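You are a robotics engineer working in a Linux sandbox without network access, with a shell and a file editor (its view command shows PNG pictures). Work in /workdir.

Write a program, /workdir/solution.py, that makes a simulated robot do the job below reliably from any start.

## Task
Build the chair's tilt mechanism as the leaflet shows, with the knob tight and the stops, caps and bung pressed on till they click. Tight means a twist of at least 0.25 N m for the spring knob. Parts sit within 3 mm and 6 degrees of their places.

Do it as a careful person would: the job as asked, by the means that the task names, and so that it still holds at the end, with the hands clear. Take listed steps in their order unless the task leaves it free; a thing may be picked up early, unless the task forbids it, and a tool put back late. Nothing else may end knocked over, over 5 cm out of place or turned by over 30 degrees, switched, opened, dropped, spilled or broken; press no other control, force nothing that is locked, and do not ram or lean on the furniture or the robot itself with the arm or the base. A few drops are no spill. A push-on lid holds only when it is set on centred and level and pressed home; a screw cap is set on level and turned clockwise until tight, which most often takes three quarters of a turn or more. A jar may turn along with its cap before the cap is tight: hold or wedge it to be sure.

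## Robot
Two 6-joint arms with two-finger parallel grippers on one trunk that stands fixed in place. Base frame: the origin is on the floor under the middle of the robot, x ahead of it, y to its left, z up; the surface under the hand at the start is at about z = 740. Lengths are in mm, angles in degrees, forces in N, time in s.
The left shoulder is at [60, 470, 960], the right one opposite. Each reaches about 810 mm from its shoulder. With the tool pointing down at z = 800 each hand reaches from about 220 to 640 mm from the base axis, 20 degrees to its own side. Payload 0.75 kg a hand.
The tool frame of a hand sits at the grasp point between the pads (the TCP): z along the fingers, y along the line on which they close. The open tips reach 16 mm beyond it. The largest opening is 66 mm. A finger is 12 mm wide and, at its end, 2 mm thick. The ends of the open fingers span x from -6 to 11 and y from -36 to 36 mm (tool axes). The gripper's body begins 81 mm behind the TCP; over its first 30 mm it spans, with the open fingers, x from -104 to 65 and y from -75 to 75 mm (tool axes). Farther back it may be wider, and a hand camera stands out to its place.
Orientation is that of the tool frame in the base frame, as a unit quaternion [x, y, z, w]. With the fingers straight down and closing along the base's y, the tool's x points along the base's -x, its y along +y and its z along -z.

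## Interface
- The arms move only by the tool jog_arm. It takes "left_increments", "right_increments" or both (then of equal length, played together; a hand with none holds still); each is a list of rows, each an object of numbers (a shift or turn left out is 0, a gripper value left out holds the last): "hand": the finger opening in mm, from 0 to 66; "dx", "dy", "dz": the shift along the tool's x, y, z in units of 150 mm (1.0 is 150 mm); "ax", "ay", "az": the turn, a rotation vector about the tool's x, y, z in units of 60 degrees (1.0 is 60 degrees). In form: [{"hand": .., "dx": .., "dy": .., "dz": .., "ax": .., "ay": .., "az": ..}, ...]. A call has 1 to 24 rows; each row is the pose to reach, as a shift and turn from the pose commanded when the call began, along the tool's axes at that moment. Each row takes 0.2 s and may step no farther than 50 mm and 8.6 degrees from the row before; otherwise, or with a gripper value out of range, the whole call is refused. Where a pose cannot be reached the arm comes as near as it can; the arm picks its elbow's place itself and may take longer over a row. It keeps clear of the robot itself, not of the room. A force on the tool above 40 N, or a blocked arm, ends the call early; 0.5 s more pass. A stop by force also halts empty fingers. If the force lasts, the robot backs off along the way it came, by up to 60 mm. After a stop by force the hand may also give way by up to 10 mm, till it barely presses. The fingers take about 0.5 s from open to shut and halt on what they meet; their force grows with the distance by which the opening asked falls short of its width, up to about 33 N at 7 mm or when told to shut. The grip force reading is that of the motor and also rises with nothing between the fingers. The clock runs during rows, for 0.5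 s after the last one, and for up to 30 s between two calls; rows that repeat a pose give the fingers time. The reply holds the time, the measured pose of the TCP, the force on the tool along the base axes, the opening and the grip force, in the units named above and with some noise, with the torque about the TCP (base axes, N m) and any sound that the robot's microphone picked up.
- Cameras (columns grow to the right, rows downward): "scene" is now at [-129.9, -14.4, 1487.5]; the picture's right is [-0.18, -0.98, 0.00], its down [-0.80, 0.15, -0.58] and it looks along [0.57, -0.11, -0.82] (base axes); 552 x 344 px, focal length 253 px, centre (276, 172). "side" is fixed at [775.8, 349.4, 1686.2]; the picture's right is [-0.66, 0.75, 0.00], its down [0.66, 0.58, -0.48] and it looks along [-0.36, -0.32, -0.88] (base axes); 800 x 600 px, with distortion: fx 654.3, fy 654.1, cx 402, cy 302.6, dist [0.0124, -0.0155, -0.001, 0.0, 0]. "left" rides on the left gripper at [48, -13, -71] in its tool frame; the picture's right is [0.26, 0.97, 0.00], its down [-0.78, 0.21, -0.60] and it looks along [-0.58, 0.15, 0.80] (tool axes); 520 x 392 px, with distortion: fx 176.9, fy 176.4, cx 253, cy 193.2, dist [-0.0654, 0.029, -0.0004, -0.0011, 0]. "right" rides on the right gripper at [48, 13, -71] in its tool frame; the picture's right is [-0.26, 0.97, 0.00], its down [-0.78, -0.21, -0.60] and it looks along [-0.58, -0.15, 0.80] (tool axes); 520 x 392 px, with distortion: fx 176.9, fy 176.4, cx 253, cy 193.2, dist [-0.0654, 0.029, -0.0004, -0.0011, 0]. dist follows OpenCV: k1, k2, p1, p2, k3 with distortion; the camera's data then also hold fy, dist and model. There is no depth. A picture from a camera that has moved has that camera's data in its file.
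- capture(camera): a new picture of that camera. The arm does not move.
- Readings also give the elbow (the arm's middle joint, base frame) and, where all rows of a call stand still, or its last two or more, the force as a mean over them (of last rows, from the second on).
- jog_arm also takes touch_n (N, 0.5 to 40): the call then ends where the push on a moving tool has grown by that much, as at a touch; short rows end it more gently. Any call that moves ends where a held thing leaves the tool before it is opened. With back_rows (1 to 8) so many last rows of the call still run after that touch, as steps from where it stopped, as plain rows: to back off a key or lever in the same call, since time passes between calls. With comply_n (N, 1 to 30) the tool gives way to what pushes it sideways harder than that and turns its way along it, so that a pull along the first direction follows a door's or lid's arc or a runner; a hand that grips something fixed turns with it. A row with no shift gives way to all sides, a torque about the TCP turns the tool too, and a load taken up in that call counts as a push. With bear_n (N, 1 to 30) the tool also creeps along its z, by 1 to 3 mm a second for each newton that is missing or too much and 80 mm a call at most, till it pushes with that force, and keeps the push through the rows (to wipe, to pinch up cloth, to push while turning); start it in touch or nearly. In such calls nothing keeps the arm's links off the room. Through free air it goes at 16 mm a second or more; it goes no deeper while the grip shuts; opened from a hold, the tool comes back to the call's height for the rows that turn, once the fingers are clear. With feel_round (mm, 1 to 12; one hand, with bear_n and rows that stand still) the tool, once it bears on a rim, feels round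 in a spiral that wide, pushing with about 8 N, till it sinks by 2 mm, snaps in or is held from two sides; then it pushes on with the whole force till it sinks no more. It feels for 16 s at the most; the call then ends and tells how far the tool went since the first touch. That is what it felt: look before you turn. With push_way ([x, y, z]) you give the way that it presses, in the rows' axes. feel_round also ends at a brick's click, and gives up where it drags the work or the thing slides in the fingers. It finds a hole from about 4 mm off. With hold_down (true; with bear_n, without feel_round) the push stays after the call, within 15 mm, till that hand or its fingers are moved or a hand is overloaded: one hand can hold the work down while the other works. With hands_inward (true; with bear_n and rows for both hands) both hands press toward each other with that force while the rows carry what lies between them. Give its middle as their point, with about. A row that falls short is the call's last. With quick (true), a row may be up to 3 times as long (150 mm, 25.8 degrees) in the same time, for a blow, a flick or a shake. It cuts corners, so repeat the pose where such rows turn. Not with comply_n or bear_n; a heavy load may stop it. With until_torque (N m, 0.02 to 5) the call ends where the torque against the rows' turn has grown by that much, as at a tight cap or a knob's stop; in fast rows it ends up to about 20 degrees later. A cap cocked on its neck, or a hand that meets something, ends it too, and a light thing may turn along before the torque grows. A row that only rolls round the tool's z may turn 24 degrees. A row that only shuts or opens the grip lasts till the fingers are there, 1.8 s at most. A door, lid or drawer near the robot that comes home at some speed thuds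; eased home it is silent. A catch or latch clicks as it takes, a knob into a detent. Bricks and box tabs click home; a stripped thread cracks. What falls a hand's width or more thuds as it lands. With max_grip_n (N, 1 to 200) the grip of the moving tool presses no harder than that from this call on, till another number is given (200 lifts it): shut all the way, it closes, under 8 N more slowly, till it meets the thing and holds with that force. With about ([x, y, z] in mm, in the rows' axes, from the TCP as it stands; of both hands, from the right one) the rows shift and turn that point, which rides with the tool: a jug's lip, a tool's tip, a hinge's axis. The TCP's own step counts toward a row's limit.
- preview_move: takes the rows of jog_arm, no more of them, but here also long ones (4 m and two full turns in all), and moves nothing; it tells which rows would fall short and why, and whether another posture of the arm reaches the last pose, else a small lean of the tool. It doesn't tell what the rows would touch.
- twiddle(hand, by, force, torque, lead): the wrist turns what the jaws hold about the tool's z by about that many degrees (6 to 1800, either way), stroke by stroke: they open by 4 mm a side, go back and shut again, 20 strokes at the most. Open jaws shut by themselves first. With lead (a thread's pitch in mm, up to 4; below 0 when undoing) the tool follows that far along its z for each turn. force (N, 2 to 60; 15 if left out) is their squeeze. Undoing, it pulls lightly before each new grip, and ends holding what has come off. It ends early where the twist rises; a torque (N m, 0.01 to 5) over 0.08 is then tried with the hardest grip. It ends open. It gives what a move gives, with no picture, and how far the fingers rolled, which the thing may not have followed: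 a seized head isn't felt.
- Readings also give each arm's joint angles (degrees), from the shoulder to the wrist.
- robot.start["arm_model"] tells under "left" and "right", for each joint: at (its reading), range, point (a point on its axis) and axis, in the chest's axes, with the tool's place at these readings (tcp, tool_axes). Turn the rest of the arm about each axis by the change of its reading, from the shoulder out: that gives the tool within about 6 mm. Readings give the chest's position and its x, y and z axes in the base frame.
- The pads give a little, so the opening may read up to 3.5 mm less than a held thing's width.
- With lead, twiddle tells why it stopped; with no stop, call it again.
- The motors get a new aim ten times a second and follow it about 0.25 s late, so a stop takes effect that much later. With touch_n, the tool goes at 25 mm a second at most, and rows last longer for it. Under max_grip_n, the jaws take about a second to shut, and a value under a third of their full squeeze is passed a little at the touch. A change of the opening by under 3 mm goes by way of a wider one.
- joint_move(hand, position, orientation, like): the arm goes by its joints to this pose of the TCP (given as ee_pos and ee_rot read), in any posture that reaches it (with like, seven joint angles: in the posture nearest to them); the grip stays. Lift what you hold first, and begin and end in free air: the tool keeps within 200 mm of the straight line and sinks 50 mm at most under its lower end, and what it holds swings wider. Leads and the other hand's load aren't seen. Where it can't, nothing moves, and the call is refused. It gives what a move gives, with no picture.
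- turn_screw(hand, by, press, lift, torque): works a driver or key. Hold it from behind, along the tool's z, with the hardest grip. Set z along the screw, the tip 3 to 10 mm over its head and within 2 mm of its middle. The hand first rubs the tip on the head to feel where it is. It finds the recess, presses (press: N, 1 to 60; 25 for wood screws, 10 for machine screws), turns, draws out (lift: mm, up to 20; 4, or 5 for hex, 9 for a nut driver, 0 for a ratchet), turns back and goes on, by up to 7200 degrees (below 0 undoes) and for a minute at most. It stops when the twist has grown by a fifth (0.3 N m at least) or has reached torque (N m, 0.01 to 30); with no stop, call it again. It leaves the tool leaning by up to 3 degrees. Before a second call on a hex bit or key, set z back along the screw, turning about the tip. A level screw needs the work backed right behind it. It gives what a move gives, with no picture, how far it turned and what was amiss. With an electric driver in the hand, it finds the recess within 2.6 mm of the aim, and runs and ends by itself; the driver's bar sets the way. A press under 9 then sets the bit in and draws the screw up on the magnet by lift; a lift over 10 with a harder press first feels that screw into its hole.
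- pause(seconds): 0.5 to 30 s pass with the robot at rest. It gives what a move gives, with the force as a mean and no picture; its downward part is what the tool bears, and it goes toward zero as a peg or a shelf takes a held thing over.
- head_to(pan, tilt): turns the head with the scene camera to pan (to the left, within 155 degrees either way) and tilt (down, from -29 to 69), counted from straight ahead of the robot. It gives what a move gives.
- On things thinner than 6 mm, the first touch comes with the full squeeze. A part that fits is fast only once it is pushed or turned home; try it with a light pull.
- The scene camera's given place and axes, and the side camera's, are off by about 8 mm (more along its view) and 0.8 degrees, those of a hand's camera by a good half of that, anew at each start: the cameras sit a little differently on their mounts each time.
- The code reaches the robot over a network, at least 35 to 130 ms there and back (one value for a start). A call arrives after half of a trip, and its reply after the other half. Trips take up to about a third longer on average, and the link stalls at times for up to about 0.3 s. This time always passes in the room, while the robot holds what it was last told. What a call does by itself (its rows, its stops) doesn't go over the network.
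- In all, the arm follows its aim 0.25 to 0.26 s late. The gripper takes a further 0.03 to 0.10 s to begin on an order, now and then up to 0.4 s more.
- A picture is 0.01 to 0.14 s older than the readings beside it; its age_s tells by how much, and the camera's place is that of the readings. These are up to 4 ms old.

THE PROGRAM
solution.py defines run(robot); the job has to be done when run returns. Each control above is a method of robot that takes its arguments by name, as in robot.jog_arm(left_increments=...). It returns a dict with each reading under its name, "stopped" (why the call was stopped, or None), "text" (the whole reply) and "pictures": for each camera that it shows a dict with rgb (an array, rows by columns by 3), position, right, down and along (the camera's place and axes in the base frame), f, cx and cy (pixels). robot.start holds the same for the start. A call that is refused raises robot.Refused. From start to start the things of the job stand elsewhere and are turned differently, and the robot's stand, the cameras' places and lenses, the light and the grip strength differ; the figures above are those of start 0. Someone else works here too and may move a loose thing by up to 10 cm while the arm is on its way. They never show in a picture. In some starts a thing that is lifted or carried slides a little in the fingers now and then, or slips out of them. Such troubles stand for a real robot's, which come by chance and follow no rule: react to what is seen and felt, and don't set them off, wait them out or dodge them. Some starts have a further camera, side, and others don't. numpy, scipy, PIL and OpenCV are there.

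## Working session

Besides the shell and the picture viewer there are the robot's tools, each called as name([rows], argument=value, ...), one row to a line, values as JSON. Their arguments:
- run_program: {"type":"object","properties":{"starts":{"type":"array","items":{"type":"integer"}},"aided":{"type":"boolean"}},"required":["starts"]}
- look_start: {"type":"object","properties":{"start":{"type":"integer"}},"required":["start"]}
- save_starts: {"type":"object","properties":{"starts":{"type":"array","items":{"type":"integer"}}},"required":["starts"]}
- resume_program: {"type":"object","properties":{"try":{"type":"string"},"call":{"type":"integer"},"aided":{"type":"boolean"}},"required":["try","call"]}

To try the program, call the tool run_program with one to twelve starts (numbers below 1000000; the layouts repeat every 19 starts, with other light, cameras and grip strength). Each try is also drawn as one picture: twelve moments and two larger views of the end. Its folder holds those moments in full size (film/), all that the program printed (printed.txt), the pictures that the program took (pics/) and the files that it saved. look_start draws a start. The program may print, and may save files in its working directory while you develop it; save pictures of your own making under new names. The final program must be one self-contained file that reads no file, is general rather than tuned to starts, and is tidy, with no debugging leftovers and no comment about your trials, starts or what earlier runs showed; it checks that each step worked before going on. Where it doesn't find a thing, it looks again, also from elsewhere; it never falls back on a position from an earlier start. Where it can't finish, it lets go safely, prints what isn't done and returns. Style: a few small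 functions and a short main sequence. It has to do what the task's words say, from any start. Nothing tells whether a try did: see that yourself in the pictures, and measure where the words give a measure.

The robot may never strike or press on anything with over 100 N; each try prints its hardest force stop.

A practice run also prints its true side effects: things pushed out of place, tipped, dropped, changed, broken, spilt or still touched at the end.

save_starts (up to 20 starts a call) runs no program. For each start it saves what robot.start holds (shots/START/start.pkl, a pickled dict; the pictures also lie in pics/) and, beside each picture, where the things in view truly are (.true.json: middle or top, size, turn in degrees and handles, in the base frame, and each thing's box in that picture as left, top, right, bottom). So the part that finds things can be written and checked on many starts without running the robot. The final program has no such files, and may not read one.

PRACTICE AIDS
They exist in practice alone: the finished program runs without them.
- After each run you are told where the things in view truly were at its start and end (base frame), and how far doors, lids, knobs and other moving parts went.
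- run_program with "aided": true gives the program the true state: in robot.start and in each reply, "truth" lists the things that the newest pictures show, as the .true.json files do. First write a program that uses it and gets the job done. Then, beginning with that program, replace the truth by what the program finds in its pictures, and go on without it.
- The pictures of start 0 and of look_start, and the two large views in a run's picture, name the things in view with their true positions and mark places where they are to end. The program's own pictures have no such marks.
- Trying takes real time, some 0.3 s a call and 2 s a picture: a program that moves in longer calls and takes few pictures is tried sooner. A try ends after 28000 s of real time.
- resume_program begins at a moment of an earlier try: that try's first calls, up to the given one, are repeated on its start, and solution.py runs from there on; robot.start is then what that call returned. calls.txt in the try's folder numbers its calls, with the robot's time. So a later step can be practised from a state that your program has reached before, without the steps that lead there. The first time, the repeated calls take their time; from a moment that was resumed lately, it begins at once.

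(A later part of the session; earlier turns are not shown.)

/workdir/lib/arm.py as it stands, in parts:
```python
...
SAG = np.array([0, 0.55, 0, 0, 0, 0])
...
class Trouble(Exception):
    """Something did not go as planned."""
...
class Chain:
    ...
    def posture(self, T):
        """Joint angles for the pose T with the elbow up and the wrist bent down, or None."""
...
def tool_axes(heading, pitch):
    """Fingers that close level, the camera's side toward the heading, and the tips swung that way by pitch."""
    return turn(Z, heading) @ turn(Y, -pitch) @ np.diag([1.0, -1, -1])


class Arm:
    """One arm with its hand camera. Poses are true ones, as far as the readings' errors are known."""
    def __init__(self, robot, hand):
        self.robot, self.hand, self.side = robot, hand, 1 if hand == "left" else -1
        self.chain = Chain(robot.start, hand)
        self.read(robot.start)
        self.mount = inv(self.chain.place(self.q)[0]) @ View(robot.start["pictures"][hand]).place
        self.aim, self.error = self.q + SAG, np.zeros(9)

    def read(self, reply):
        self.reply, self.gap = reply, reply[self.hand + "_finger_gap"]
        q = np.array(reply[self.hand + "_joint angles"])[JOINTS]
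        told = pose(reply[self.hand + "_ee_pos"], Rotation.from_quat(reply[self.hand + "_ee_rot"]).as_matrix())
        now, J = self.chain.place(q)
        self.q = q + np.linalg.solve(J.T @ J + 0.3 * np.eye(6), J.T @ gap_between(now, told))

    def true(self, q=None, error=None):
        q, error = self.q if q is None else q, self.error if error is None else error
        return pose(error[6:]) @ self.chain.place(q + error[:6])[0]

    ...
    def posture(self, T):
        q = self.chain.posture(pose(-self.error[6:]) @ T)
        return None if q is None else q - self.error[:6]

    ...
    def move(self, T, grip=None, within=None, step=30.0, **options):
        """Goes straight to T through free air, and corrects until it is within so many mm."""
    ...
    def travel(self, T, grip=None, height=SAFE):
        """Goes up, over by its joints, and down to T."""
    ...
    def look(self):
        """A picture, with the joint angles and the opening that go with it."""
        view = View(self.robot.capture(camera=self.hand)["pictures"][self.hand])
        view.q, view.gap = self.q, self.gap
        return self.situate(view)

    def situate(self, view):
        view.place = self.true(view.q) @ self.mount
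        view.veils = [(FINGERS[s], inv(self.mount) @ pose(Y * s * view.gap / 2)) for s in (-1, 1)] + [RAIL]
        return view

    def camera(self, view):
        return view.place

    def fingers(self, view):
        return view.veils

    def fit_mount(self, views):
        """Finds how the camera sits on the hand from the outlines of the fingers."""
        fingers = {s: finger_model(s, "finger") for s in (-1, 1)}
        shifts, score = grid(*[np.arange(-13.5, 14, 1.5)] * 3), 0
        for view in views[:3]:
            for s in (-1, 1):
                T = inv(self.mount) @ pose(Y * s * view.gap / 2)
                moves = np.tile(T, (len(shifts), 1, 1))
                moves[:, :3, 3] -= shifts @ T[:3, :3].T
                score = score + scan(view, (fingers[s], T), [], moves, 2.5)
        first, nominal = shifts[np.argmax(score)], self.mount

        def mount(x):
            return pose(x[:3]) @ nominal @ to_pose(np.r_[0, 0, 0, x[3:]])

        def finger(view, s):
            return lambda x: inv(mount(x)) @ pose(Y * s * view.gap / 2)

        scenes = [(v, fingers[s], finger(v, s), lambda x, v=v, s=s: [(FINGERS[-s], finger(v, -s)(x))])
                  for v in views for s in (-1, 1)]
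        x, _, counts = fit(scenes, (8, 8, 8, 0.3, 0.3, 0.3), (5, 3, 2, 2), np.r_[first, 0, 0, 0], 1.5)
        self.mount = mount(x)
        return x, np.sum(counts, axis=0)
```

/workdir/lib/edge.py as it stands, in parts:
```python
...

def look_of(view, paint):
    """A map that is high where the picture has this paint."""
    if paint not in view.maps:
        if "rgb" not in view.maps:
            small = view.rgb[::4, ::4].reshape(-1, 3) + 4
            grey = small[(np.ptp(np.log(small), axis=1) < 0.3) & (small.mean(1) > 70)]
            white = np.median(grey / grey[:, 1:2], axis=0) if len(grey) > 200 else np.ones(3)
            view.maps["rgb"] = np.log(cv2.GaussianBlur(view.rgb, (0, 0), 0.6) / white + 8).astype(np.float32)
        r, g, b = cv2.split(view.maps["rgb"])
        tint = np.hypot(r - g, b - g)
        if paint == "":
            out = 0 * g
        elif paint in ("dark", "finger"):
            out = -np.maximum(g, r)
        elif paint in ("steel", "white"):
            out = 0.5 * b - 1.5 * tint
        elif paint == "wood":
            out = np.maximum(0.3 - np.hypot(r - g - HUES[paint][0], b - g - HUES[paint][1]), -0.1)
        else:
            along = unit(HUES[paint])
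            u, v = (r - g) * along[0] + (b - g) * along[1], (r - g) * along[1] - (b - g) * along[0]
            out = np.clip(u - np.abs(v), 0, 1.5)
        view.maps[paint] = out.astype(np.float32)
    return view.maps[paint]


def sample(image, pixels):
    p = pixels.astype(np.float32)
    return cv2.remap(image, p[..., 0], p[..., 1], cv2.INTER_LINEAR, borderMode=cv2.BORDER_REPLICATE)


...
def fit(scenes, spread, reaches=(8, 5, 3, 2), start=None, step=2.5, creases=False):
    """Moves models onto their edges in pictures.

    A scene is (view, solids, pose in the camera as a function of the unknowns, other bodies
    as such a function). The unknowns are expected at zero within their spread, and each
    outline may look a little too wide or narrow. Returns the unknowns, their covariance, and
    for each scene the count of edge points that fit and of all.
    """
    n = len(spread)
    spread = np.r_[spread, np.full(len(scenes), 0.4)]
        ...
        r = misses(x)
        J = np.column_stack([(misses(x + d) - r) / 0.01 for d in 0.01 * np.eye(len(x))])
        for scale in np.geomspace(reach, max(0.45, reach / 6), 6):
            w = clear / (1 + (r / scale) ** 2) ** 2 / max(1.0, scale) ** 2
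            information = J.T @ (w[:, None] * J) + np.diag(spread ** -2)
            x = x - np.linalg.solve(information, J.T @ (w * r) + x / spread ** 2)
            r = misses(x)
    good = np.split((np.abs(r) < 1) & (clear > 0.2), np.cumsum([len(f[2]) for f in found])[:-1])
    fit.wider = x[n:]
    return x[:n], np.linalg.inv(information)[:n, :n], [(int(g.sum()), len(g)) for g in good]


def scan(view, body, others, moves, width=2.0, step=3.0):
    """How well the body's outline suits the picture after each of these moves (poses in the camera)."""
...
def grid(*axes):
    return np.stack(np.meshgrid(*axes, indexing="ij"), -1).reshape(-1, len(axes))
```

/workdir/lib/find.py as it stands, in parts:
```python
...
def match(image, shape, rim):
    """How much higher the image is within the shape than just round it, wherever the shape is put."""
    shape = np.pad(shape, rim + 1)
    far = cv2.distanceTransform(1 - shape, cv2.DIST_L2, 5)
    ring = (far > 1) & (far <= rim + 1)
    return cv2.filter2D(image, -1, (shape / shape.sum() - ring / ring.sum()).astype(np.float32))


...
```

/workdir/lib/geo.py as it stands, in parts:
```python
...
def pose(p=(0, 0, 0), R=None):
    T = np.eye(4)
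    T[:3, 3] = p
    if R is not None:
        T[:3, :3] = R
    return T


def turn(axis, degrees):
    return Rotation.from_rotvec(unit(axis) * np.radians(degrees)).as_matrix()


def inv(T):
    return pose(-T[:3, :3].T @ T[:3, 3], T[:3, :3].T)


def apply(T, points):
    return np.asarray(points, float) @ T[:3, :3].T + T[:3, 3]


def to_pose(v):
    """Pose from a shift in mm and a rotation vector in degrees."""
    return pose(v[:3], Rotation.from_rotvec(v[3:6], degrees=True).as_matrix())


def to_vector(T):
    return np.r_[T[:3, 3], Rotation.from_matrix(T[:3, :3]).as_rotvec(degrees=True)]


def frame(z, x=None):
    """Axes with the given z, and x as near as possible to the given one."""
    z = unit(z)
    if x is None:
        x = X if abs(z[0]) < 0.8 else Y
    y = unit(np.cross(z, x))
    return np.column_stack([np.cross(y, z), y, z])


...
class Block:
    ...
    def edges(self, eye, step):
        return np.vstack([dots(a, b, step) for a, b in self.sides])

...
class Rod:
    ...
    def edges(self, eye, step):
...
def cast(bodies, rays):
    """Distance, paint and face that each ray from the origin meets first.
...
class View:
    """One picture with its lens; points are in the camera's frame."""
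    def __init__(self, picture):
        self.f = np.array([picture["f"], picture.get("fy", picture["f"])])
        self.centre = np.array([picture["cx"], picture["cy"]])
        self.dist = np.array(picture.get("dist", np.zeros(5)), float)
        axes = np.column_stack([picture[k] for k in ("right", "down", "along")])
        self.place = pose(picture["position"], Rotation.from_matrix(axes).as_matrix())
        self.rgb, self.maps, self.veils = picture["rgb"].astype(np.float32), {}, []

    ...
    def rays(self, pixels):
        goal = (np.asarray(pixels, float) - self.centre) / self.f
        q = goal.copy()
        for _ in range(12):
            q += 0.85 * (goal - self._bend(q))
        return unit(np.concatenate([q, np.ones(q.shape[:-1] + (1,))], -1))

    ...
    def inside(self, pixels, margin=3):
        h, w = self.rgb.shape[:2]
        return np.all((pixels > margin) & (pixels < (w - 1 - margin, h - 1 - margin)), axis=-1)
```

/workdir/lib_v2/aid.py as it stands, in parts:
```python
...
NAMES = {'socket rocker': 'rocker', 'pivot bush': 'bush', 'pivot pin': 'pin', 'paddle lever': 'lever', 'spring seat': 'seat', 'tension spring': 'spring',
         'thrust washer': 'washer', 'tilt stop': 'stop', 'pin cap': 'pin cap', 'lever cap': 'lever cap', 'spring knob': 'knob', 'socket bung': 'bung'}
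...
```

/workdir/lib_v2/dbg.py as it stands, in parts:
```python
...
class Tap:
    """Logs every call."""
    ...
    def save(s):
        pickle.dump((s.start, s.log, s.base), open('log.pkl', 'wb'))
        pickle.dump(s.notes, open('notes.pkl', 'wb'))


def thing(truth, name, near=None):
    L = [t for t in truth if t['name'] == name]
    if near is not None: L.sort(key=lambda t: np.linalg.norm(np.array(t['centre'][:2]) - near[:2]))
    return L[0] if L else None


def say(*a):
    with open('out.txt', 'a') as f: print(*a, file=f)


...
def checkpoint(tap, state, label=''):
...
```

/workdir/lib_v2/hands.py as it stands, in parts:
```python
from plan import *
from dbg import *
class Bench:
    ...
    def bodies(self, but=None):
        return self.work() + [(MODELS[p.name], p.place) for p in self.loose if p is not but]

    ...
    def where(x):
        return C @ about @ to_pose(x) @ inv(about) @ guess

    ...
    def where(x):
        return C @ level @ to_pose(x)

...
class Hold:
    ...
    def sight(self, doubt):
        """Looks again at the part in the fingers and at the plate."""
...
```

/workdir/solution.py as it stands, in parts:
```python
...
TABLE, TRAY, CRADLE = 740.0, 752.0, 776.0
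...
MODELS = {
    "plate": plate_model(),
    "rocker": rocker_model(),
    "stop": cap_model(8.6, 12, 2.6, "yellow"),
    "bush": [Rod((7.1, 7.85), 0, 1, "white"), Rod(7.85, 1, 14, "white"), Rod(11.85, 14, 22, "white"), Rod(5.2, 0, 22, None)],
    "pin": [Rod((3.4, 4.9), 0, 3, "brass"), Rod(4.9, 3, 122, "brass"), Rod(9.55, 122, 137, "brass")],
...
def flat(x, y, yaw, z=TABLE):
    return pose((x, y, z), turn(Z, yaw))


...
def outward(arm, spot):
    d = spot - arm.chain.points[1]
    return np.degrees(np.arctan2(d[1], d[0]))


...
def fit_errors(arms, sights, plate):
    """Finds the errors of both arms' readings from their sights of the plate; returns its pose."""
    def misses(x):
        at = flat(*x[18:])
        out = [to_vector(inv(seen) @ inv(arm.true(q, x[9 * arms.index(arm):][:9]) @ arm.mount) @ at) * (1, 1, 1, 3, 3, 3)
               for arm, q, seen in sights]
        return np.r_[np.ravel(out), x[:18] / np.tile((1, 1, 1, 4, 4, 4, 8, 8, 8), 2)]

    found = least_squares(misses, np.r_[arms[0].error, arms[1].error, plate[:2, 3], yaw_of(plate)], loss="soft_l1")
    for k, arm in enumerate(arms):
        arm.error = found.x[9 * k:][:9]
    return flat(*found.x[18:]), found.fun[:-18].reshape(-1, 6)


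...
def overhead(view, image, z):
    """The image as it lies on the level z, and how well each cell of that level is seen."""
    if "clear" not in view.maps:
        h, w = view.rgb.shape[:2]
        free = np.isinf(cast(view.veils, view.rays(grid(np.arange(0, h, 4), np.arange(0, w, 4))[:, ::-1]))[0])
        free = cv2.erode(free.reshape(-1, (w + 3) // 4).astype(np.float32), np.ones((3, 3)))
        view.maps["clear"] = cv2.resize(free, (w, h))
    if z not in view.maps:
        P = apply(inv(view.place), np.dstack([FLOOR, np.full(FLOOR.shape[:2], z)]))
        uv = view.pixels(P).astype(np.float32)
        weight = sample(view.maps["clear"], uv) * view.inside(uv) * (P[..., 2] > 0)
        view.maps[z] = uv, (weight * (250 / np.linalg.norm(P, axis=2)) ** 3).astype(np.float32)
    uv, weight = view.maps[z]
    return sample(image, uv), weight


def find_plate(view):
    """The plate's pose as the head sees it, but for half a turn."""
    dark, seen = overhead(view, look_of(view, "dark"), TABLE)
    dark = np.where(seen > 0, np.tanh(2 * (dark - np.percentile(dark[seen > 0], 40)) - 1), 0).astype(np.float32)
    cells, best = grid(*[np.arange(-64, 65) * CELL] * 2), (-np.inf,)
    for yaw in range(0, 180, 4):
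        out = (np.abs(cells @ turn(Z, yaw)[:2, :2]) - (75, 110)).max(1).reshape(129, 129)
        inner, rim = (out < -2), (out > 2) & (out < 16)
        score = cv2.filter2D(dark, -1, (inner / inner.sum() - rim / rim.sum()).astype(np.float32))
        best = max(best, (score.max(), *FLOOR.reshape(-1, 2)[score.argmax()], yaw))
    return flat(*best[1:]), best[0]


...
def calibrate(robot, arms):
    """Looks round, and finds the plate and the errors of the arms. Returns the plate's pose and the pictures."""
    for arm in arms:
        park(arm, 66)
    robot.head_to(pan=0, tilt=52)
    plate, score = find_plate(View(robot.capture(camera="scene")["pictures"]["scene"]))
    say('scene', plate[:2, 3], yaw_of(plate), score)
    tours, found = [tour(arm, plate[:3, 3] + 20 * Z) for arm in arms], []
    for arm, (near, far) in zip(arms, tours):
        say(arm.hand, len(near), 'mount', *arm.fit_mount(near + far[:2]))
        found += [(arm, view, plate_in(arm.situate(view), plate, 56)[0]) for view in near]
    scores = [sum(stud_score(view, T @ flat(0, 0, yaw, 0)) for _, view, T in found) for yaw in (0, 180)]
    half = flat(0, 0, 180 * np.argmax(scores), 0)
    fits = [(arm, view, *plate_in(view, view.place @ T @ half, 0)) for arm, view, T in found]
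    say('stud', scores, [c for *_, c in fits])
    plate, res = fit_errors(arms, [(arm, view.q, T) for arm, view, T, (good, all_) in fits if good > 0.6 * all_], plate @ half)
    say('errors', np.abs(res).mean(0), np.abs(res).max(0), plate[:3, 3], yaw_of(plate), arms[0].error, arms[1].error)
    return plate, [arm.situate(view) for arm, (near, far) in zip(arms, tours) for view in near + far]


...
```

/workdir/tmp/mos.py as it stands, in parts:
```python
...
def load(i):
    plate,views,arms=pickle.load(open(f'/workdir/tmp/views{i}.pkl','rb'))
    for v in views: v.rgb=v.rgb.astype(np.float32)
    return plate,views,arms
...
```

```bash
cd /workdir; mkdir -p src; cp lib/{geo,edge,parts,arm,dbg,aid,find,plan,hands}.py src/
cat > build.py <<'E'
"""build.py MAIN [RUN:CALL] [final]"""
import sys, re, base64, zlib
args = sys.argv[1:]
final = 'final' in args
res = [a for a in args if ':' in a]
extra = [a for a in args if ':' not in a and a != 'final']
mods = [m for m in 'geo edge parts arm dbg survey find plan hands job'.split() if not (final and m == 'dbg')]
import os
mods = [m for m in mods if os.path.exists(f'/workdir/src/{m}.py')] + extra
imports, body = [], []
for m in mods:
    keep = []
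    for l in open(f'/workdir/src/{m}.py').read().split('\n'):
        if re.match(r'from \w+ import \*', l): continue
        if final and (re.match(r'\s*(say|noted|checkpoint|verify|\w+\.note)\(', l) or l.endswith('#dbg')): continue
        if re.match(r'(import |from \S+ import )', l):
            if l not in imports: imports.append(l)
        elif l == 'RESUME = None' and res:
            run, call = res[0].split(':')
            keep.append('RESUME = %r' % base64.b64encode(zlib.compress(open(f'/workdir/runs/{run}/state_{call}.pkl', 'rb').read())).decode())
        else: keep.append(l)
    body.append('\n'.join(keep).strip('\n'))
head = open('/workdir/src/head.txt').read() if os.path.exists('/workdir/src/head.txt') else ''
open('/workdir/solution.py', 'w').write(head + '\n'.join(sorted(imports, key=lambda l: (l.startswith('from'), l))) + '\n\n' + '\n\n\n'.join(body) + '\n')
E
python - <<'E'
import re
def sub(f,a,b):
    s=open(f).read(); assert a in s,(f,a); open(f,'w').write(s.replace(a,b))
sub('src/edge.py','''            small = view.rgb[::4, ::4].reshape(-1, 3) + 4
            grey = small[(np.ptp(np.log(small), axis=1) < 0.3) & (small.mean(1) > 70)]
            white = np.median(grey / grey[:, 1:2], axis=0) if len(grey) > 200 else np.ones(3)
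            view.maps["rgb"] = np.log(cv2.GaussianBlur(view.rgb, (0, 0), 0.6) / white + 8).astype(np.float32)
''','''            view.maps["rgb"] = np.log(cv2.GaussianBlur(view.rgb, (0, 0), 0.6) / view.white + 8).astype(np.float32)
''')
sub('src/edge.py','''def look_of(view, paint):''','''def colour_cast(views):
    """The colour that grey things have in a camera's pictures."""
    colours = np.vstack([view.rgb[::4, ::4].reshape(-1, 3) for view in views]) + 4
    grey = colours[(np.ptp(np.log(colours), axis=1) < 0.3) & (colours.mean(1) > 70)]
    return np.median(grey / grey[:, 1:2], axis=0) if len(grey) > 200 else np.ones(3)


def look_of(view, paint):''')
sub('src/edge.py','    fit.wider = x[n:]\n','')
sub('src/geo.py','''self.rgb, self.maps, self.veils = picture["rgb"].astype(np.float32), {}, []''','''self.rgb, self.white, self.maps, self.veils = picture["rgb"].astype(np.float32), np.ones(3), {}, []''')
sub('src/geo.py','''def frame(z, x=None):''','''def flat(x, y, yaw, z=0):
    return pose((x, y, z), turn(Z, yaw))


def heading_of(v):
    return np.degrees(np.arctan2(v[1], v[0]))


def wrapped(degrees):
    return (degrees + 180) % 360 - 180


def frame(z, x=None):''')
sub('src/arm.py','''        self.aim, self.error = self.q + SAG, np.zeros(9)
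''','''        self.aim, self.error, self.white, self.busy = self.q + SAG, np.zeros(9), np.ones(3), None
''')
sub('src/arm.py','''        view.place = self.true(view.q) @ self.mount
''','''        view.place, view.white, view.maps = self.true(view.q) @ self.mount, self.white, {}
''')
sub('src/arm.py','''    def camera(self, view):
        return view.place

    def fingers(self, view):
        return view.veils

''','''    def outward(self, spot):
        return heading_of(spot - self.chain.points[1])

    def viewpoint(self, spot, heading, pitch, distance):
        """The tool pose from which the camera has the spot ahead of the fingers."""
        R = tool_axes(heading, pitch)
        return pose(spot - R @ (self.mount[:3, 3] + Z * distance), R)

    def park(self, grip=None):
        self.travel(pose((360, 400 * self.side, 960), tool_axes(-120 * self.side, 0)), grip)

''')
sub('src/arm.py','''        self.mount = mount(x)
        return x, np.sum(counts, axis=0)''','''        self.mount = mount(x)''')
sub('src/arm.py','x, _, counts = fit(scenes, (8, 8, 8, 0.3, 0.3, 0.3), (5, 3, 2, 2), np.r_[first, 0, 0, 0], 1.5)','x = fit(scenes, (8, 8, 8, 0.3, 0.3, 0.3), (5, 3, 2, 2), np.r_[first, 0, 0, 0], 1.5)[0]')
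E
cat > src/survey.py <<'E'
from dbg import *

CELL = 2.5
FLOOR = np.stack(np.meshgrid(np.arange(150, 820, CELL), np.arange(-720, 720, CELL), indexing="ij"), -1)


def paints_in(view, bodies):
    """The paint that every fourth pixel shows of these bodies."""
    h, w = view.rgb.shape[:2]
    pixels = grid(np.arange(1.5, h, 4), np.arange(1.5, w, 4))[:, ::-1]
    return cast(bodies, view.rays(pixels))[1].reshape(-1, (w + 2) // 4)


def enlarge(view, mask):
    """A coarse mask at the size of the picture, shrunk from its edges."""
    return cv2.resize(cv2.erode(mask.astype(np.float32), np.ones((3, 3))), view.rgb.shape[1::-1])


def overhead(view, image, z):
    """The image as it lies on the level z, and how well each cell of that level is seen."""
    if "clear" not in view.maps:
        view.maps["clear"] = enlarge(view, paints_in(view, view.veils) == "")
    if z not in view.maps:
        P = apply(inv(view.place), np.dstack([FLOOR, np.full(FLOOR.shape[:2], z)]))
        uv = view.pixels(P).astype(np.float32)
        weight = sample(view.maps["clear"], uv) * view.inside(uv) * (P[..., 2] > 0)
        view.maps[z] = uv, (weight * (250 / np.linalg.norm(P, axis=2)) ** 3).astype(np.float32)
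    uv, weight = view.maps[z]
    return sample(image, uv), weight


def find_plate(view):
    """The plate's pose as the head sees it, but for half a turn."""
    dark, seen = overhead(view, look_of(view, "dark"), TABLE)
    dark = np.where(seen > 0, np.tanh(2 * (dark - np.percentile(dark[seen > 0], 40)) - 1), 0).astype(np.float32)
    cells, best = grid(*[np.arange(-64, 65) * CELL] * 2), (-np.inf,)
    for yaw in range(0, 180, 4):
        out = (np.abs(cells @ turn(Z, yaw)[:2, :2]) - (75, 110)).max(1).reshape(129, 129)
        inner, rim = (out < -2), (out > 2) & (out < 16)
        score = cv2.filter2D(dark, -1, (inner / inner.sum() - rim / rim.sum()).astype(np.float32))
        best = max(best, (score.max(), *FLOOR.reshape(-1, 2)[score.argmax()], yaw))
    return flat(*best[1:], TABLE)


def plate_in(view, guess, doubt):
    """The plate's pose in the camera from a guess in the room that may be so many mm off, and the share that fits."""
    T, plate = inv(view.place) @ guess, MODELS["plate"]
    if doubt:
        steps = np.arange(-doubt, doubt + 0.1, 4.0)
        moves = T @ np.array([flat(*g) for g in grid(steps, steps, np.arange(-12, 13, 3))])
        T = moves[np.argmax(scan(view, (plate, T), view.veils, moves, 5, 9))]
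    spread, reaches = ((10, 10, 10, 3, 3, 3), (16, 10, 6, 4, 3, 2)) if doubt else ((4, 4, 4, 1.5, 1.5, 1.5), (10, 6, 4, 3, 2))
    x, _, ((good, count),) = fit([(view, plate, lambda x: T @ to_pose(x), lambda x: view.veils)], spread, reaches)
    return T @ to_pose(x), good / max(count, 60)


def stud_score(view, T):
    steel, rest = ([s for s in MODELS["plate"] if (s.paint == "steel") == want] for want in (True, False))
    return scan(view, (steel, T), view.veils + [(rest, T)], T[None], 1.5, 2)[0]


def fit_errors(arms, sights, plate):
    """Finds the errors of both arms' readings from their sights of the plate; returns its pose."""
    def misses(x):
        at = flat(*x[18:], TABLE)
        out = [to_vector(inv(seen) @ inv(arm.true(q, x[9 * arms.index(arm):][:9]) @ arm.mount) @ at) * (1, 1, 1, 3, 3, 3)
               for arm, q, seen in sights]
        return np.r_[np.ravel(out), x[:18] / np.tile((1, 1, 1, 4, 4, 4, 8, 8, 8), 2)]

    found = least_squares(misses, np.r_[arms[0].error, arms[1].error, plate[:2, 3], heading_of(plate[:, 0])], loss="soft_l1")
    for k, arm in enumerate(arms):
        arm.error = found.x[9 * k:][:9]
    say('   errors', np.abs(found.fun[:-18].reshape(-1, 6)).mean(0), np.abs(found.fun[:-18].reshape(-1, 6)).max(0))
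    return flat(*found.x[18:], TABLE)


def tour(arm, spot):
    """Pictures of the spot from all round."""
    views, back = [], arm.outward(spot) + 180
    for turned, pitch, distance in ((50, -25, 230), (0, -40, 220), (-40, -25, 230), (-70, 0, 230),
                                    (-110, 35, 210), (-130, 20, 210), (-130, 45, 220)):
        for more in np.array((0, 10, 20)) * (1 if abs(turned) > 90 else -1):
            T = arm.viewpoint(spot, back - turned * arm.side, pitch + more, distance)
            T[2, 3] = max(T[2, 3], 875)
            if arm.posture(T) is not None:
                arm.travel(T, 10 if len(views) == 2 else 66, 875)
                views.append(arm.look())
                break
    return views


def sweep(arm):
    """Pictures of the table on the arm's side."""
    views = []
    for x, y, heading, pitch in ((500, 240, -120, 30), (550, 260, -90, 10), (540, 340, -30, 30), (460, 390, -30, 30),
                                 (420, 340, -90, 30), (370, 390, -90, -5)):
        arm.travel(pose((x, y * arm.side, 940), tool_axes(heading * arm.side, pitch)), 66)
        views.append(arm.look())
    arm.park()
    return views


def calibrate(robot, arms):
    """Looks round, and finds the plate and the errors of the arms. Returns the plate's pose and the pictures."""
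    for arm in arms:
        arm.park(66)
    robot.head_to(pan=0, tilt=52)
    plate = find_plate(View(robot.capture(camera="scene")["pictures"]["scene"]))
    tours, found = [(tour(arm, plate[:3, 3] + 20 * Z), sweep(arm)) for arm in arms], []
    for arm, (near, far) in zip(arms, tours):
        arm.white = colour_cast(near + far)
        arm.fit_mount([arm.situate(view) for view in near + far[:2]])
        found += [(arm, view, plate_in(arm.situate(view), plate, 56)[0]) for view in near]
    half = max((flat(0, 0, 0), flat(0, 0, 180)), key=lambda H: sum(stud_score(view, T @ H) for _, view, T in found))
    fits, plate = [(arm, view, *plate_in(view, view.place @ T @ half, 0)) for arm, view, T in found], plate @ half
    for least in (0.75, 0.7):
        sights = [(arm, view.q, T) for arm, view, T, share in fits if share > least]
        say(' '.join('%d' % (100 * f[-1]) for f in fits))
        if min(sum(sight[0] is arm for sight in sights) for arm in arms) < 3:
            raise Trouble("the plate was not found")
        plate = fit_errors(arms, sights, plate)
        fits = [(arm, view, *plate_in(arm.situate(view), plate, 0)) for arm, view, _ in found]
    if np.median([f[-1] for f in fits]) < 0.6:
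        raise Trouble("the plate did not lie still")
    return plate, [arm.situate(view) for arm, (near, far) in zip(arms, tours) for view in near + far]
E
sed -i 's/^from plan import \*/from survey import */' src/aid.py
cat > src/y1.py <<'E'
from aid import *


def close_looks(arm, spot):
    """Pictures of the spot from either side and from above, all with the hand turned alike."""
    for pitch in (30, 40, 20):
        T = arm.viewpoint(spot, arm.outward(spot), pitch, 150) @ pose(15 * X)
        poses = [T @ pose((0, -55, 0)), T @ pose((0, 55, 0)), T @ pose((45, 0, 15))]
        if all(arm.posture(P) is not None for P in poses):
            break
    else:
        return []
    arm.travel(poses[0], 66)
    views = [arm.look()]
    for P in poses[1:]:
        arm.move(P)
        views.append(arm.look())
    return views


def run(robot):
    robot = Tap(robot)
    try:
        arms = [Arm(robot, h) for h in ('left', 'right')]
        plate, views = calibrate(robot, arms)
        robot.capture(camera='scene')
        truth = robot.seen
        t = thing(truth, 'cheek plate')
        say('plate miss', plate[:2, 3] - t['centre'][:2], wrapped(heading_of(plate[:, 0]) - t['yaw']))
        checkpoint(robot, dict(arms=arms, plate=plate), 'surveyed')
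        close = []
        for arm in arms:
            for t in truth:
                if NAMES.get(t['name']) in ('stop', 'knob', 'spring', 'bung') and (t['centre'][1] > 0) == (arm.side > 0):
                    spot = np.array(t['centre'], float) + (*(plate[:2, 3] - thing(truth, 'cheek plate')['centre'][:2]), 0)
                    close.append((NAMES[t['name']], spot, close_looks(arm, spot), t, thing(robot.seen, t['name'], spot)))
                    say(t['name'], t['centre'], len(close[-1][2]), close[-1][-1] and close[-1][-1]['centre'])
            arm.park()
        def plain(v): return (v.rgb.astype(np.uint8), v.f, v.centre, v.dist, v.place, [T for _, T in v.veils], v.q, v.white)
        pickle.dump((plate, [plain(v) for v in views], [(n, s, [plain(v) for v in V], t, u) for n, s, V, t, u in close], truth), open('views.pkl', 'wb'))
    finally:
        robot.save()
E
mv src/plan.py src/plan.old; mv src/hands.py src/hands.old; python build.py aid y1; python -c "import solution"; grep -n "yaw_of\|def flat" solution.py | head
```

```text
45:def flat(x, y, yaw, z=0):
```

run_program(starts=[19,22,23,28,33,35,36,37], aided=true)

```text
start 19: the program ran to its end; ended at 103 s after 57 calls; force stops 0; side effects: none; picture: runs/041_start19/film.png
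truly, at the start (base frame, mm): cheek plate middle [520.0, -39.0, 786.0], turned 151.0 degrees; socket rocker middle [615.0, 270.0, 785.0], turned 0.0 degrees; pivot bush middle [445.0, 248.0, 776.0], turned 90.0 degrees; pivot bush middle [414.0, -308.0, 776.0], turned 88.0 degrees; pivot pin middle [337.0, -375.0, 776.0], turned -25.0 degrees; paddle lever middle [370.0, 270.0, 776.0], turned -52.0 degrees; spring seat middle [489.0, -307.0, 766.0], turned -92.0 degrees; tension spring middle [324.0, -524.0, 755.0], turned -177.0 degrees; thrust washer middle [485.0, -449.0, 764.0], turned -92.0 degrees; tilt stop middle [496.0, 266.0, 758.0], turned 14.0 degrees; tilt stop middle [424.0, 177.0, 758.0], turned -50.0 degrees; tilt stop middle [530.0, 132.0, 746.0], turned -143.0 degrees; pin cap middle [445.0, 331.0, 776.0], turned 8.0 degrees; lever cap middle [411.0, -394.0, 776.0], turned 61.0 degrees; spring knob middle [570.0, -261.0, 764.0], turned 2.0 degrees; socket bung middle [435.0, -251.0, 752.0], turned -88.0 degrees
truly, at the end (base frame, mm): cheek plate middle [520.0, -39.0, 786.0], turned 151.0 degrees; socket rocker middle [615.0, 270.0, 785.0], turned 0.0 degrees; pivot bush middle [445.0, 248.0, 776.0], turned 90.0 degrees; pivot bush middle [414.0, -308.0, 776.0], turned 88.0 degrees; pivot pin middle [337.0, -375.0, 776.0], turned -25.0 degrees; paddle lever middle [370.0, 270.0, 776.0], turned -52.0 degrees; spring seat middle [489.0, -307.0, 766.0], turned -92.0 degrees; tension spring middle [324.0, -524.0, 755.0], turned -177.0 degrees; thrust washer middle [485.0, -449.0, 764.0], turned -92.0 degrees; tilt stop middle [496.0, 266.0, 758.0], turned 14.0 degrees; tilt stop middle [424.0, 177.0, 758.0], turned -50.0 degrees; tilt stop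 middle [530.0, 132.0, 746.0], turned -143.0 degrees; pin cap middle [445.0, 331.0, 776.0], turned 8.0 degrees; lever cap middle [411.0, -394.0, 776.0], turned 61.0 degrees; spring knob middle [570.0, -261.0, 764.0], turned 2.0 degrees; socket bung middle [435.0, -251.0, 752.0], turned -88.0 degrees

start 22: the program ran to its end; ended at 109 s after 61 calls; force stops 0; side effects: none; picture: runs/041_start22/film.png
truly, at the start (base frame, mm): cheek plate middle [442.0, 25.0, 786.0], turned -61.0 degrees; socket rocker middle [547.0, 388.0, 785.0], turned 3.0 degrees; pivot bush middle [378.0, 358.0, 776.0], turned 93.0 degrees; pivot bush middle [398.0, -211.0, 776.0], turned 91.0 degrees; pivot pin middle [324.0, -281.0, 776.0], turned -22.0 degrees; paddle lever middle [302.0, 376.0, 776.0], turned -49.0 degrees; spring seat middle [473.0, -207.0, 766.0], turned -89.0 degrees; tension spring middle [571.0, -412.0, 762.0], turned -60.0 degrees; thrust washer middle [474.0, -349.0, 764.0], turned -89.0 degrees; tilt stop middle [427.0, 348.0, 758.0], turned -82.0 degrees; tilt stop middle [518.0, 199.0, 746.0], turned -58.0 degrees; tilt stop middle [474.0, 179.0, 746.0], turned -2.0 degrees; pin cap middle [374.0, 441.0, 776.0], turned 11.0 degrees; lever cap middle [399.0, -297.0, 776.0], turned 63.0 degrees; spring knob middle [438.0, -147.0, 762.0], turned -86.0 degrees; socket bung middle [582.0, -196.0, 764.0], turned 45.0 degrees
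truly, at the end (base frame, mm): cheek plate middle [442.0, 25.0, 786.0], turned -61.0 degrees; socket rocker middle [547.0, 388.0, 785.0], turned 3.0 degrees; pivot bush middle [378.0, 358.0, 776.0], turned 93.0 degrees; pivot bush middle [398.0, -211.0, 776.0], turned 91.0 degrees; pivot pin middle [324.0, -281.0, 776.0], turned -22.0 degrees; paddle lever middle [302.0, 376.0, 776.0], turned -49.0 degrees; spring seat middle [473.0, -207.0, 766.0], turned -89.0 degrees; tension spring middle [571.0, -412.0, 762.0], turned -60.0 degrees; thrust washer middle [474.0, -349.0, 764.0], turned -89.0 degrees; tilt stop middle [427.0, 348.0, 758.0], turned -82.0 degrees; tilt stop middle [518.0, 199.0, 746.0], turned -58.0 degrees; tilt stop middle [474.0, 179.0, 746.0], turned -2.0 degrees; pin cap middle [374.0, 441.0, 776.0], turned 11.0 degrees; lever cap middle [399.0, -297.0, 776.0], turned 63.0 degrees; spring knob middle [438.0, -147.0, 762.0], turned -86.0 degrees; socket bung middle [582.0, -196.0, 764.0], turned 45.0 degrees

start 23: the program ran to its end; ended at 109 s after 58 calls; force stops 0; side effects: none; picture: runs/041_start23/film.png
truly, at the start (base frame, mm): cheek plate middle [362.0, -168.0, 786.0], turned 84.0 degrees; socket rocker middle [517.0, 269.0, 785.0], turned -3.0 degrees; pivot bush middle [346.0, 258.0, 776.0], turned 86.0 degrees; pivot bush middle [345.0, -313.0, 776.0], turned 90.0 degrees; pivot pin middle [270.0, -383.0, 776.0], turned -26.0 degrees; paddle lever middle [272.0, 284.0, 776.0], turned -55.0 degrees; spring seat middle [420.0, -310.0, 766.0], turned -90.0 degrees; tension spring middle [538.0, -204.0, 762.0], turned -95.0 degrees; thrust washer middle [420.0, -452.0, 764.0], turned -90.0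 degrees; tilt stop middle [436.0, 120.0, 746.0], turned -118.0 degrees; tilt stop middle [479.0, 425.0, 749.0], turned 105.0 degrees; tilt stop middle [466.0, 28.0, 746.0], turned -127.0 degrees; pin cap middle [351.0, 341.0, 776.0], turned 5.0 degrees; lever cap middle [345.0, -399.0, 776.0], turned 64.0 degrees; spring knob middle [523.0, -465.0, 768.0], turned -132.0 degrees; socket bung middle [531.0, -285.0, 764.0], turned 122.0 degrees
truly, at the end (base frame, mm): cheek plate middle [362.0, -168.0, 786.0], turned 84.0 degrees; socket rocker middle [517.0, 269.0, 785.0], turned -3.0 degrees; pivot bush middle [346.0, 258.0, 776.0], turned 86.0 degrees; pivot bush middle [345.0, -313.0, 776.0], turned 90.0 degrees; pivot pin middle [270.0, -383.0, 776.0], turned -26.0 degrees; paddle lever middle [272.0, 284.0, 776.0], turned -55.0 degrees; spring seat middle [420.0, -310.0, 766.0], turned -90.0 degrees; tension spring middle [538.0, -204.0, 762.0], turned -95.0 degrees; thrust washer middle [420.0, -452.0, 764.0], turned -90.0 degrees; tilt stop middle [436.0, 120.0, 746.0], turned -118.0 degrees; tilt stop middle [479.0, 425.0, 749.0], turned 105.0 degrees; tilt stop middle [466.0, 28.0, 746.0], turned -127.0 degrees; pin cap middle [351.0, 341.0, 776.0], turned 5.0 degrees; lever cap middle [345.0, -399.0, 776.0], turned 64.0 degrees; spring knob middle [523.0, -465.0, 768.0], turned -132.0 degrees; socket bung middle [531.0, -285.0, 764.0], turned 122.0 degrees

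start 28: the program ran to its end; ended at 105 s after 56 calls; force stops 0; side effects: none; picture: runs/041_start28/film.png
truly, at the start (base frame, mm): cheek plate middle [532.0, -7.0, 786.0], turned 67.0 degrees; socket rocker middle [607.0, 258.0, 785.0], turned -5.0 degrees; pivot bush middle [435.0, 251.0, 776.0], turned 85.0 degrees; pivot bush middle [445.0, -313.0, 776.0], turned 90.0 degrees; pivot pin middle [370.0, -383.0, 776.0], turned -24.0 degrees; paddle lever middle [363.0, 280.0, 776.0], turned -57.0 degrees; spring seat middle [520.0, -310.0, 766.0], turned -90.0 degrees; tension spring middle [693.0, -394.0, 755.0], turned -88.0 degrees; thrust washer middle [520.0, -452.0, 764.0], turned -90.0 degrees; tilt stop middle [711.0, 256.0, 746.0], turned 78.0 degrees; tilt stop middle [462.0, 215.0, 758.0], turned -91.0 degrees; tilt stop middle [341.0, -113.0, 746.0], turned -57.0 degrees; pin cap middle [443.0, 334.0, 776.0], turned 3.0 degrees; lever cap middle [445.0, -399.0, 776.0], turned 63.0 degrees; spring knob middle [404.0, -224.0, 756.0], turned 51.0 degrees; socket bung middle [613.0, -285.0, 764.0], turned 100.0 degrees
truly, at the end (base frame, mm): cheek plate middle [532.0, -7.0, 786.0], turned 67.0 degrees; socket rocker middle [607.0, 258.0, 785.0], turned -5.0 degrees; pivot bush middle [435.0, 251.0, 776.0], turned 85.0 degrees; pivot bush middle [445.0, -313.0, 776.0], turned 90.0 degrees; pivot pin middle [370.0, -383.0, 776.0], turned -24.0 degrees; paddle lever middle [363.0, 280.0, 776.0], turned -57.0 degrees; spring seat middle [520.0, -310.0, 766.0], turned -90.0 degrees; tension spring middle [693.0, -394.0, 755.0], turned -88.0 degrees; thrust washer middle [520.0, -452.0, 764.0], turned -90.0 degrees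; tilt stop middle [711.0, 256.0, 746.0], turned 78.0 degrees; tilt stop middle [462.0, 215.0, 758.0], turned -91.0 degrees; tilt stop middle [341.0, -113.0, 746.0], turned -57.0 degrees; pin cap middle [443.0, 334.0, 776.0], turned 3.0 degrees; lever cap middle [445.0, -399.0, 776.0], turned 63.0 degrees; spring knob middle [404.0, -224.0, 756.0], turned 51.0 degrees; socket bung middle [613.0, -285.0, 764.0], turned 100.0 degrees

start 33: the program crashed; ended at 85 s after 50 calls; force stops 0; side effects: none; picture: runs/041_start33/film.png
truly, at the start (base frame, mm): cheek plate middle [413.0, -197.0, 786.0], turned 0.0 degrees; socket rocker middle [565.0, 221.0, 785.0], turned 0.0 degrees; pivot bush middle [395.0, 199.0, 776.0], turned 90.0 degrees; pivot bush middle [395.0, -363.0, 776.0], turned 90.0 degrees; pivot pin middle [320.0, -432.0, 776.0], turned -27.0 degrees; paddle lever middle [320.0, 221.0, 776.0], turned -51.0 degrees; spring seat middle [470.0, -360.0, 766.0], turned -90.0 degrees; tension spring middle [411.0, -530.0, 774.0], turned 111.0 degrees; thrust washer middle [470.0, -502.0, 764.0], turned -90.0 degrees; tilt stop middle [487.0, 375.0, 749.0], turned -159.0 degrees; tilt stop middle [281.0, 76.0, 746.0], turned -154.0 degrees; tilt stop middle [433.0, 64.0, 746.0], turned 104.0 degrees; pin cap middle [395.0, 282.0, 776.0], turned 8.0 degrees; lever cap middle [395.0, -449.0, 776.0], turned 64.0 degrees; spring knob middle [572.0, -442.0, 768.0], turned 152.0 degrees; socket bung middle [592.0, -348.0, 764.0], turned 110.0 degrees
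truly, at the end (base frame, mm): cheek plate middle [413.0, -197.0, 786.0], turned 0.0 degrees; socket rocker middle [565.0, 221.0, 785.0], turned 0.0 degrees; pivot bush middle [395.0, 199.0, 776.0], turned 90.0 degrees; pivot bush middle [395.0, -363.0, 776.0], turned 90.0 degrees; pivot pin middle [320.0, -432.0, 776.0], turned -27.0 degrees; paddle lever middle [320.0, 221.0, 776.0], turned -51.0 degrees; spring seat middle [470.0, -360.0, 766.0], turned -90.0 degrees; tension spring middle [411.0, -530.0, 774.0], turned 111.0 degrees; thrust washer middle [470.0, -502.0, 764.0], turned -90.0 degrees; tilt stop middle [487.0, 375.0, 749.0], turned -159.0 degrees; tilt stop middle [281.0, 76.0, 746.0], turned -154.0 degrees; tilt stop middle [433.0, 64.0, 746.0], turned 104.0 degrees; pin cap middle [395.0, 282.0, 776.0], turned 8.0 degrees; lever cap middle [395.0, -449.0, 776.0], turned 64.0 degrees; spring knob middle [572.0, -442.0, 768.0], turned 152.0 degrees; socket bung middle [592.0, -348.0, 764.0], turned 110.0 degrees
Traceback (most recent call last):
  File "solution.py", line 1144, in run
    plate, views = calibrate(robot, arms)
                   ~~~~~~~~~^^^^^^^^^^^^^
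  File "solution.py", line 930, in calibrate
    raise Trouble("the plate was not found")
<run_path>.Trouble: the plate was not found

start 35: the program ran to its end; ended at 112 s after 61 calls; force stops 0; side effects: none; picture: runs/041_start35/film.png
truly, at the start (base frame, mm): cheek plate middle [426.0, -62.0, 786.0], turned 178.0 degrees; socket rocker middle [558.0, 242.0, 785.0], turned -9.0 degrees; pivot bush middle [386.0, 246.0, 776.0], turned 81.0 degrees; pivot bush middle [381.0, -304.0, 776.0], turned 89.0 degrees; pivot pin middle [305.0, -372.0, 776.0], turned -27.0 degrees; paddle lever middle [316.0, 279.0, 776.0], turned -61.0 degrees; spring seat middle [456.0, -303.0, 766.0], turned -91.0 degrees; tension spring middle [524.0, -528.0, 762.0], turned 5.0 degrees; thrust washer middle [453.0, -445.0, 764.0], turned -91.0 degrees; tilt stop middle [292.0, 45.0, 746.0], turned -53.0 degrees; tilt stop middle [570.0, -23.0, 746.0], turned 149.0 degrees; tilt stop middle [577.0, -137.0, 746.0], turned -125.0 degrees; pin cap middle [399.0, 328.0, 776.0], turned 0.0 degrees; lever cap middle [379.0, -390.0, 776.0], turned 62.0 degrees; spring knob middle [591.0, -462.0, 766.0], turned 96.0 degrees; socket bung middle [585.0, -329.0, 764.0], turned -112.0 degrees
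truly, at the end (base frame, mm): cheek plate middle [426.0, -62.0, 786.0], turned 178.0 degrees; socket rocker middle [558.0, 242.0, 785.0], turned -9.0 degrees; pivot bush middle [386.0, 246.0, 776.0], turned 81.0 degrees; pivot bush middle [381.0, -304.0, 776.0], turned 89.0 degrees; pivot pin middle [305.0, -372.0, 776.0], turned -27.0 degrees; paddle lever middle [316.0, 279.0, 776.0], turned -61.0 degrees; spring seat middle [456.0, -303.0, 766.0], turned -91.0 degrees; tension spring middle [524.0, -528.0, 762.0], turned 5.0 degrees; thrust washer middle [453.0, -445.0, 764.0], turned -91.0 degrees; tilt stop middle [292.0, 45.0, 746.0], turned -53.0 degrees; tilt stop middle [570.0, -23.0, 746.0], turned 149.0 degrees; tilt stop middle [577.0, -137.0, 746.0], turned -125.0 degrees; pin cap middle [399.0, 328.0, 776.0], turned 0.0 degrees; lever cap middle [379.0, -390.0, 776.0], turned 62.0 degrees; spring knob middle [591.0, -462.0, 766.0], turned 96.0 degrees; socket bung middle [585.0, -329.0, 764.0], turned -112.0 degrees

start 36: the program ran to its end; ended at 106 s after 59 calls; force stops 0; side effects: none; picture: runs/041_start36/film.png
truly, at the start (base frame, mm): cheek plate middle [476.0, -82.0, 786.0], turned 90.0 degrees; socket rocker middle [565.0, 320.0, 785.0], turned 0.0 degrees; pivot bush middle [395.0, 298.0, 776.0], turned 90.0 degrees; pivot bush middle [395.0, -263.0, 776.0], turned 90.0 degrees; pivot pin middle [320.0, -332.0, 776.0], turned -25.0 degrees; paddle lever middle [320.0, 320.0, 776.0], turned -52.0 degrees; spring seat middle [470.0, -260.0, 766.0], turned -90.0 degrees; tension spring middle [440.0, -192.0, 762.0], turned -94.0 degrees; thrust washer middle [470.0, -402.0, 764.0], turned -90.0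 degrees; tilt stop middle [410.0, 471.0, 746.0], turned -30.0 degrees; tilt stop middle [656.0, 347.0, 746.0], turned -67.0 degrees; tilt stop middle [596.0, 190.0, 749.0], turned 177.0 degrees; pin cap middle [395.0, 381.0, 776.0], turned 8.0 degrees; lever cap middle [395.0, -349.0, 776.0], turned 63.0 degrees; spring knob middle [657.0, -347.0, 756.0], turned -36.0 degrees; socket bung middle [388.0, -462.0, 756.0], turned -142.0 degrees
truly, at the end (base frame, mm): cheek plate middle [476.0, -82.0, 786.0], turned 90.0 degrees; socket rocker middle [565.0, 320.0, 785.0], turned 0.0 degrees; pivot bush middle [395.0, 298.0, 776.0], turned 90.0 degrees; pivot bush middle [395.0, -263.0, 776.0], turned 90.0 degrees; pivot pin middle [320.0, -332.0, 776.0], turned -25.0 degrees; paddle lever middle [320.0, 320.0, 776.0], turned -52.0 degrees; spring seat middle [470.0, -260.0, 766.0], turned -90.0 degrees; tension spring middle [440.0, -192.0, 762.0], turned -94.0 degrees; thrust washer middle [470.0, -402.0, 764.0], turned -90.0 degrees; tilt stop middle [410.0, 471.0, 746.0], turned -30.0 degrees; tilt stop middle [656.0, 347.0, 746.0], turned -67.0 degrees; tilt stop middle [596.0, 190.0, 749.0], turned 177.0 degrees; pin cap middle [395.0, 381.0, 776.0], turned 8.0 degrees; lever cap middle [395.0, -349.0, 776.0], turned 63.0 degrees; spring knob middle [657.0, -347.0, 756.0], turned -36.0 degrees; socket bung middle [388.0, -462.0, 756.0], turned -142.0 degrees

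start 37: the program ran to its end; ended at 106 s after 57 calls; force stops 0; side effects: none; picture: runs/041_start37/film.png
truly, at the start (base frame, mm): cheek plate middle [514.0, -40.0, 786.0], turned 171.0 degrees; socket rocker middle [565.0, 220.0, 785.0], turned 0.0 degrees; pivot bush middle [395.0, 198.0, 776.0], turned 90.0 degrees; pivot bush middle [376.0, -346.0, 776.0], turned 98.0 degrees; pivot pin middle [311.0, -425.0, 776.0], turned -16.0 degrees; paddle lever middle [320.0, 220.0, 776.0], turned -52.0 degrees; spring seat middle [450.0, -333.0, 766.0], turned -82.0 degrees; tension spring middle [533.0, -203.0, 762.0], turned 167.0 degrees; thrust washer middle [469.0, -474.0, 764.0], turned -82.0 degrees; tilt stop middle [373.0, 34.0, 746.0], turned -152.0 degrees; tilt stop middle [419.0, 113.0, 758.0], turned -17.0 degrees; tilt stop middle [671.0, 223.0, 746.0], turned -158.0 degrees; pin cap middle [395.0, 281.0, 776.0], turned 8.0 degrees; lever cap middle [387.0, -432.0, 776.0], turned 70.0 degrees; spring knob middle [309.0, -298.0, 763.0], turned 65.0 degrees; socket bung middle [466.0, -585.0, 752.0], turned -31.0 degrees
truly, at the end (base frame, mm): cheek plate middle [461.0, -39.0, 786.0], turned 169.0 degrees; socket rocker middle [565.0, 220.0, 785.0], turned 0.0 degrees; pivot bush middle [395.0, 198.0, 776.0], turned 90.0 degrees; pivot bush middle [376.0, -346.0, 776.0], turned 98.0 degrees; pivot pin middle [311.0, -425.0, 776.0], turned -16.0 degrees; paddle lever middle [320.0, 220.0, 776.0], turned -52.0 degrees; spring seat middle [450.0, -333.0, 766.0], turned -82.0 degrees; tension spring middle [533.0, -203.0, 762.0], turned 167.0 degrees; thrust washer middle [469.0, -474.0, 764.0], turned -82.0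 degrees; tilt stop middle [373.0, 34.0, 746.0], turned -152.0 degrees; tilt stop middle [419.0, 113.0, 758.0], turned -17.0 degrees; tilt stop middle [671.0, 223.0, 746.0], turned -158.0 degrees; pin cap middle [395.0, 281.0, 776.0], turned 8.0 degrees; lever cap middle [387.0, -432.0, 776.0], turned 70.0 degrees; spring knob middle [309.0, -298.0, 763.0], turned 65.0 degrees; socket bung middle [466.0, -585.0, 752.0], turned -31.0 degrees
```

```bash
cd /workdir; for s in 33 37 19 28; do echo == $s; cat runs/041_start$s/out.txt | cut -c1-150; done; for s in 22 23 35 36; do head -5 runs/041_start$s/out.txt | sed -n '1p;3p;5p'; done; python - <<'E'
import pickle
st,log,_=pickle.load(open('runs/041_start37/log.pkl','rb'))
for i,(n,k,o) in enumerate(log):
    for t in o.get('truth') or []:
        if t['name']=='cheek plate': print(i,n,k.get('camera'),o['time_s'],t['centre'],t['yaw'],o['left_ee_pos'],o['right_ee_pos']) if i>40 else 0
E
```

```text
== 33
98 98 84 100 99 45 97 85
== 37
87 81 100 99 87 22 100 100 81 86 95
   errors [5.7  0.5  0.47 0.85 0.45 1.12] [52.39  2.33  0.96  2.65  0.93  7.76]
15 81 100 99 87 90 100 100 81 87 95
   errors [0.46 0.28 0.57 0.83 0.66 0.39] [1.17 0.65 1.73 2.22 2.07 0.94]
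plate miss [-3.17 -4.56] -0.6968920989135654
CHECKPOINT 55 surveyed
tilt stop [373.0, 34.0, 746.0] 0 [373.0, 34.0, 746.0]
tilt stop [419.0, 113.0, 758.0] 0 [419.0, 113.0, 758.0]
tilt stop [671.0, 223.0, 746.0] 0 [671.0, 223.0, 746.0]
tension spring [533.0, -203.0, 762.0] 0 [533.0, -203.0, 762.0]
spring knob [309.0, -298.0, 763.0] 0 [309.0, -298.0, 763.0]
socket bung [466.0, -585.0, 752.0] 0 [466.0, -585.0, 752.0]
== 19
91 87 89 98 93 98 99 98 90 90 97
   errors [0.6  0.53 0.36 0.87 1.09 0.6 ] [2.5  2.2  1.45 3.05 2.44 1.59]
90 87 89 98 93 98 99 98 90 90 97
   errors [0.6  0.53 0.36 0.84 1.05 0.6 ] [2.49 2.2  1.46 2.86 2.41 1.58]
plate miss [3.22 2.87] 0.45403017431465287
CHECKPOINT 55 surveyed
tilt stop [496.0, 266.0, 758.0] 0 [496.0, 266.0, 758.0]
tilt stop [424.0, 177.0, 758.0] 0 [424.0, 177.0, 758.0]
tilt stop [530.0, 132.0, 746.0] 0 [530.0, 132.0, 746.0]
tension spring [324.0, -524.0, 755.0] 0 [324.0, -524.0, 755.0]
spring knob [570.0, -261.0, 764.0] 0 [570.0, -261.0, 764.0]
socket bung [435.0, -251.0, 752.0] 0 [435.0, -251.0, 752.0]
== 28
84 99 100 97 90 91 86 100 95 90
   errors [1.19 0.62 1.32 0.97 1.11 0.7 ] [3.79 1.72 8.5  1.6  2.03 1.8 ]
84 99 100 97 90 91 86 100 96 91
   errors [1.19 0.61 1.29 0.94 1.08 0.68] [3.85 1.71 8.21 1.52 2.   1.76]
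plate miss [0.38 4.49] 0.7987009019671234
CHECKPOINT 54 surveyed
tilt stop [711.0, 256.0, 746.0] 0 [711.0, 256.0, 746.0]
tilt stop [462.0, 215.0, 758.0] 0 [462.0, 215.0, 758.0]
tension spring [693.0, -394.0, 755.0] 0 [693.0, -394.0, 755.0]
tilt stop [341.0, -113.0, 746.0] 0 [341.0, -113.0, 746.0]
spring knob [404.0, -224.0, 756.0] 0 [404.0, -224.0, 756.0]
socket bung [613.0, -285.0, 764.0] 0 [613.0, -285.0, 764.0]
99 87 91 93 96 94 94 93 79 87 95 96 92
99 87 91 94 96 94 94 93 81 87 95 96 92
plate miss [-1.1  -1.03] -0.5753222387865264
88 92 98 99 93 96 100 92 92 93 92
88 93 98 99 93 96 100 92 92 93 92
plate miss [ 1.12 -1.99] -0.6312026304680103
83 87 99 95 92 96 100 89 99 100 88 97 97
83 87 99 94 92 96 100 89 99 100 88 97 97
plate miss [12.28  5.57] 0.7020614646334877
90 92 100 97 89 92 91 99 100 94 88 90
90 92 100 97 89 92 91 99 100 94 88 90
plate miss [ 1.53 -5.6 ] -0.2687708437173342
41 jog_arm None 70.5 [461.0, -39.0, 786.0] 169.0 [357.9, 401.1, 960.4] [499.9, -240.3, 940.2]Traceback (most recent call last):
  File "<stdin>", line 5, in <module>
KeyError: 'time_s'
```

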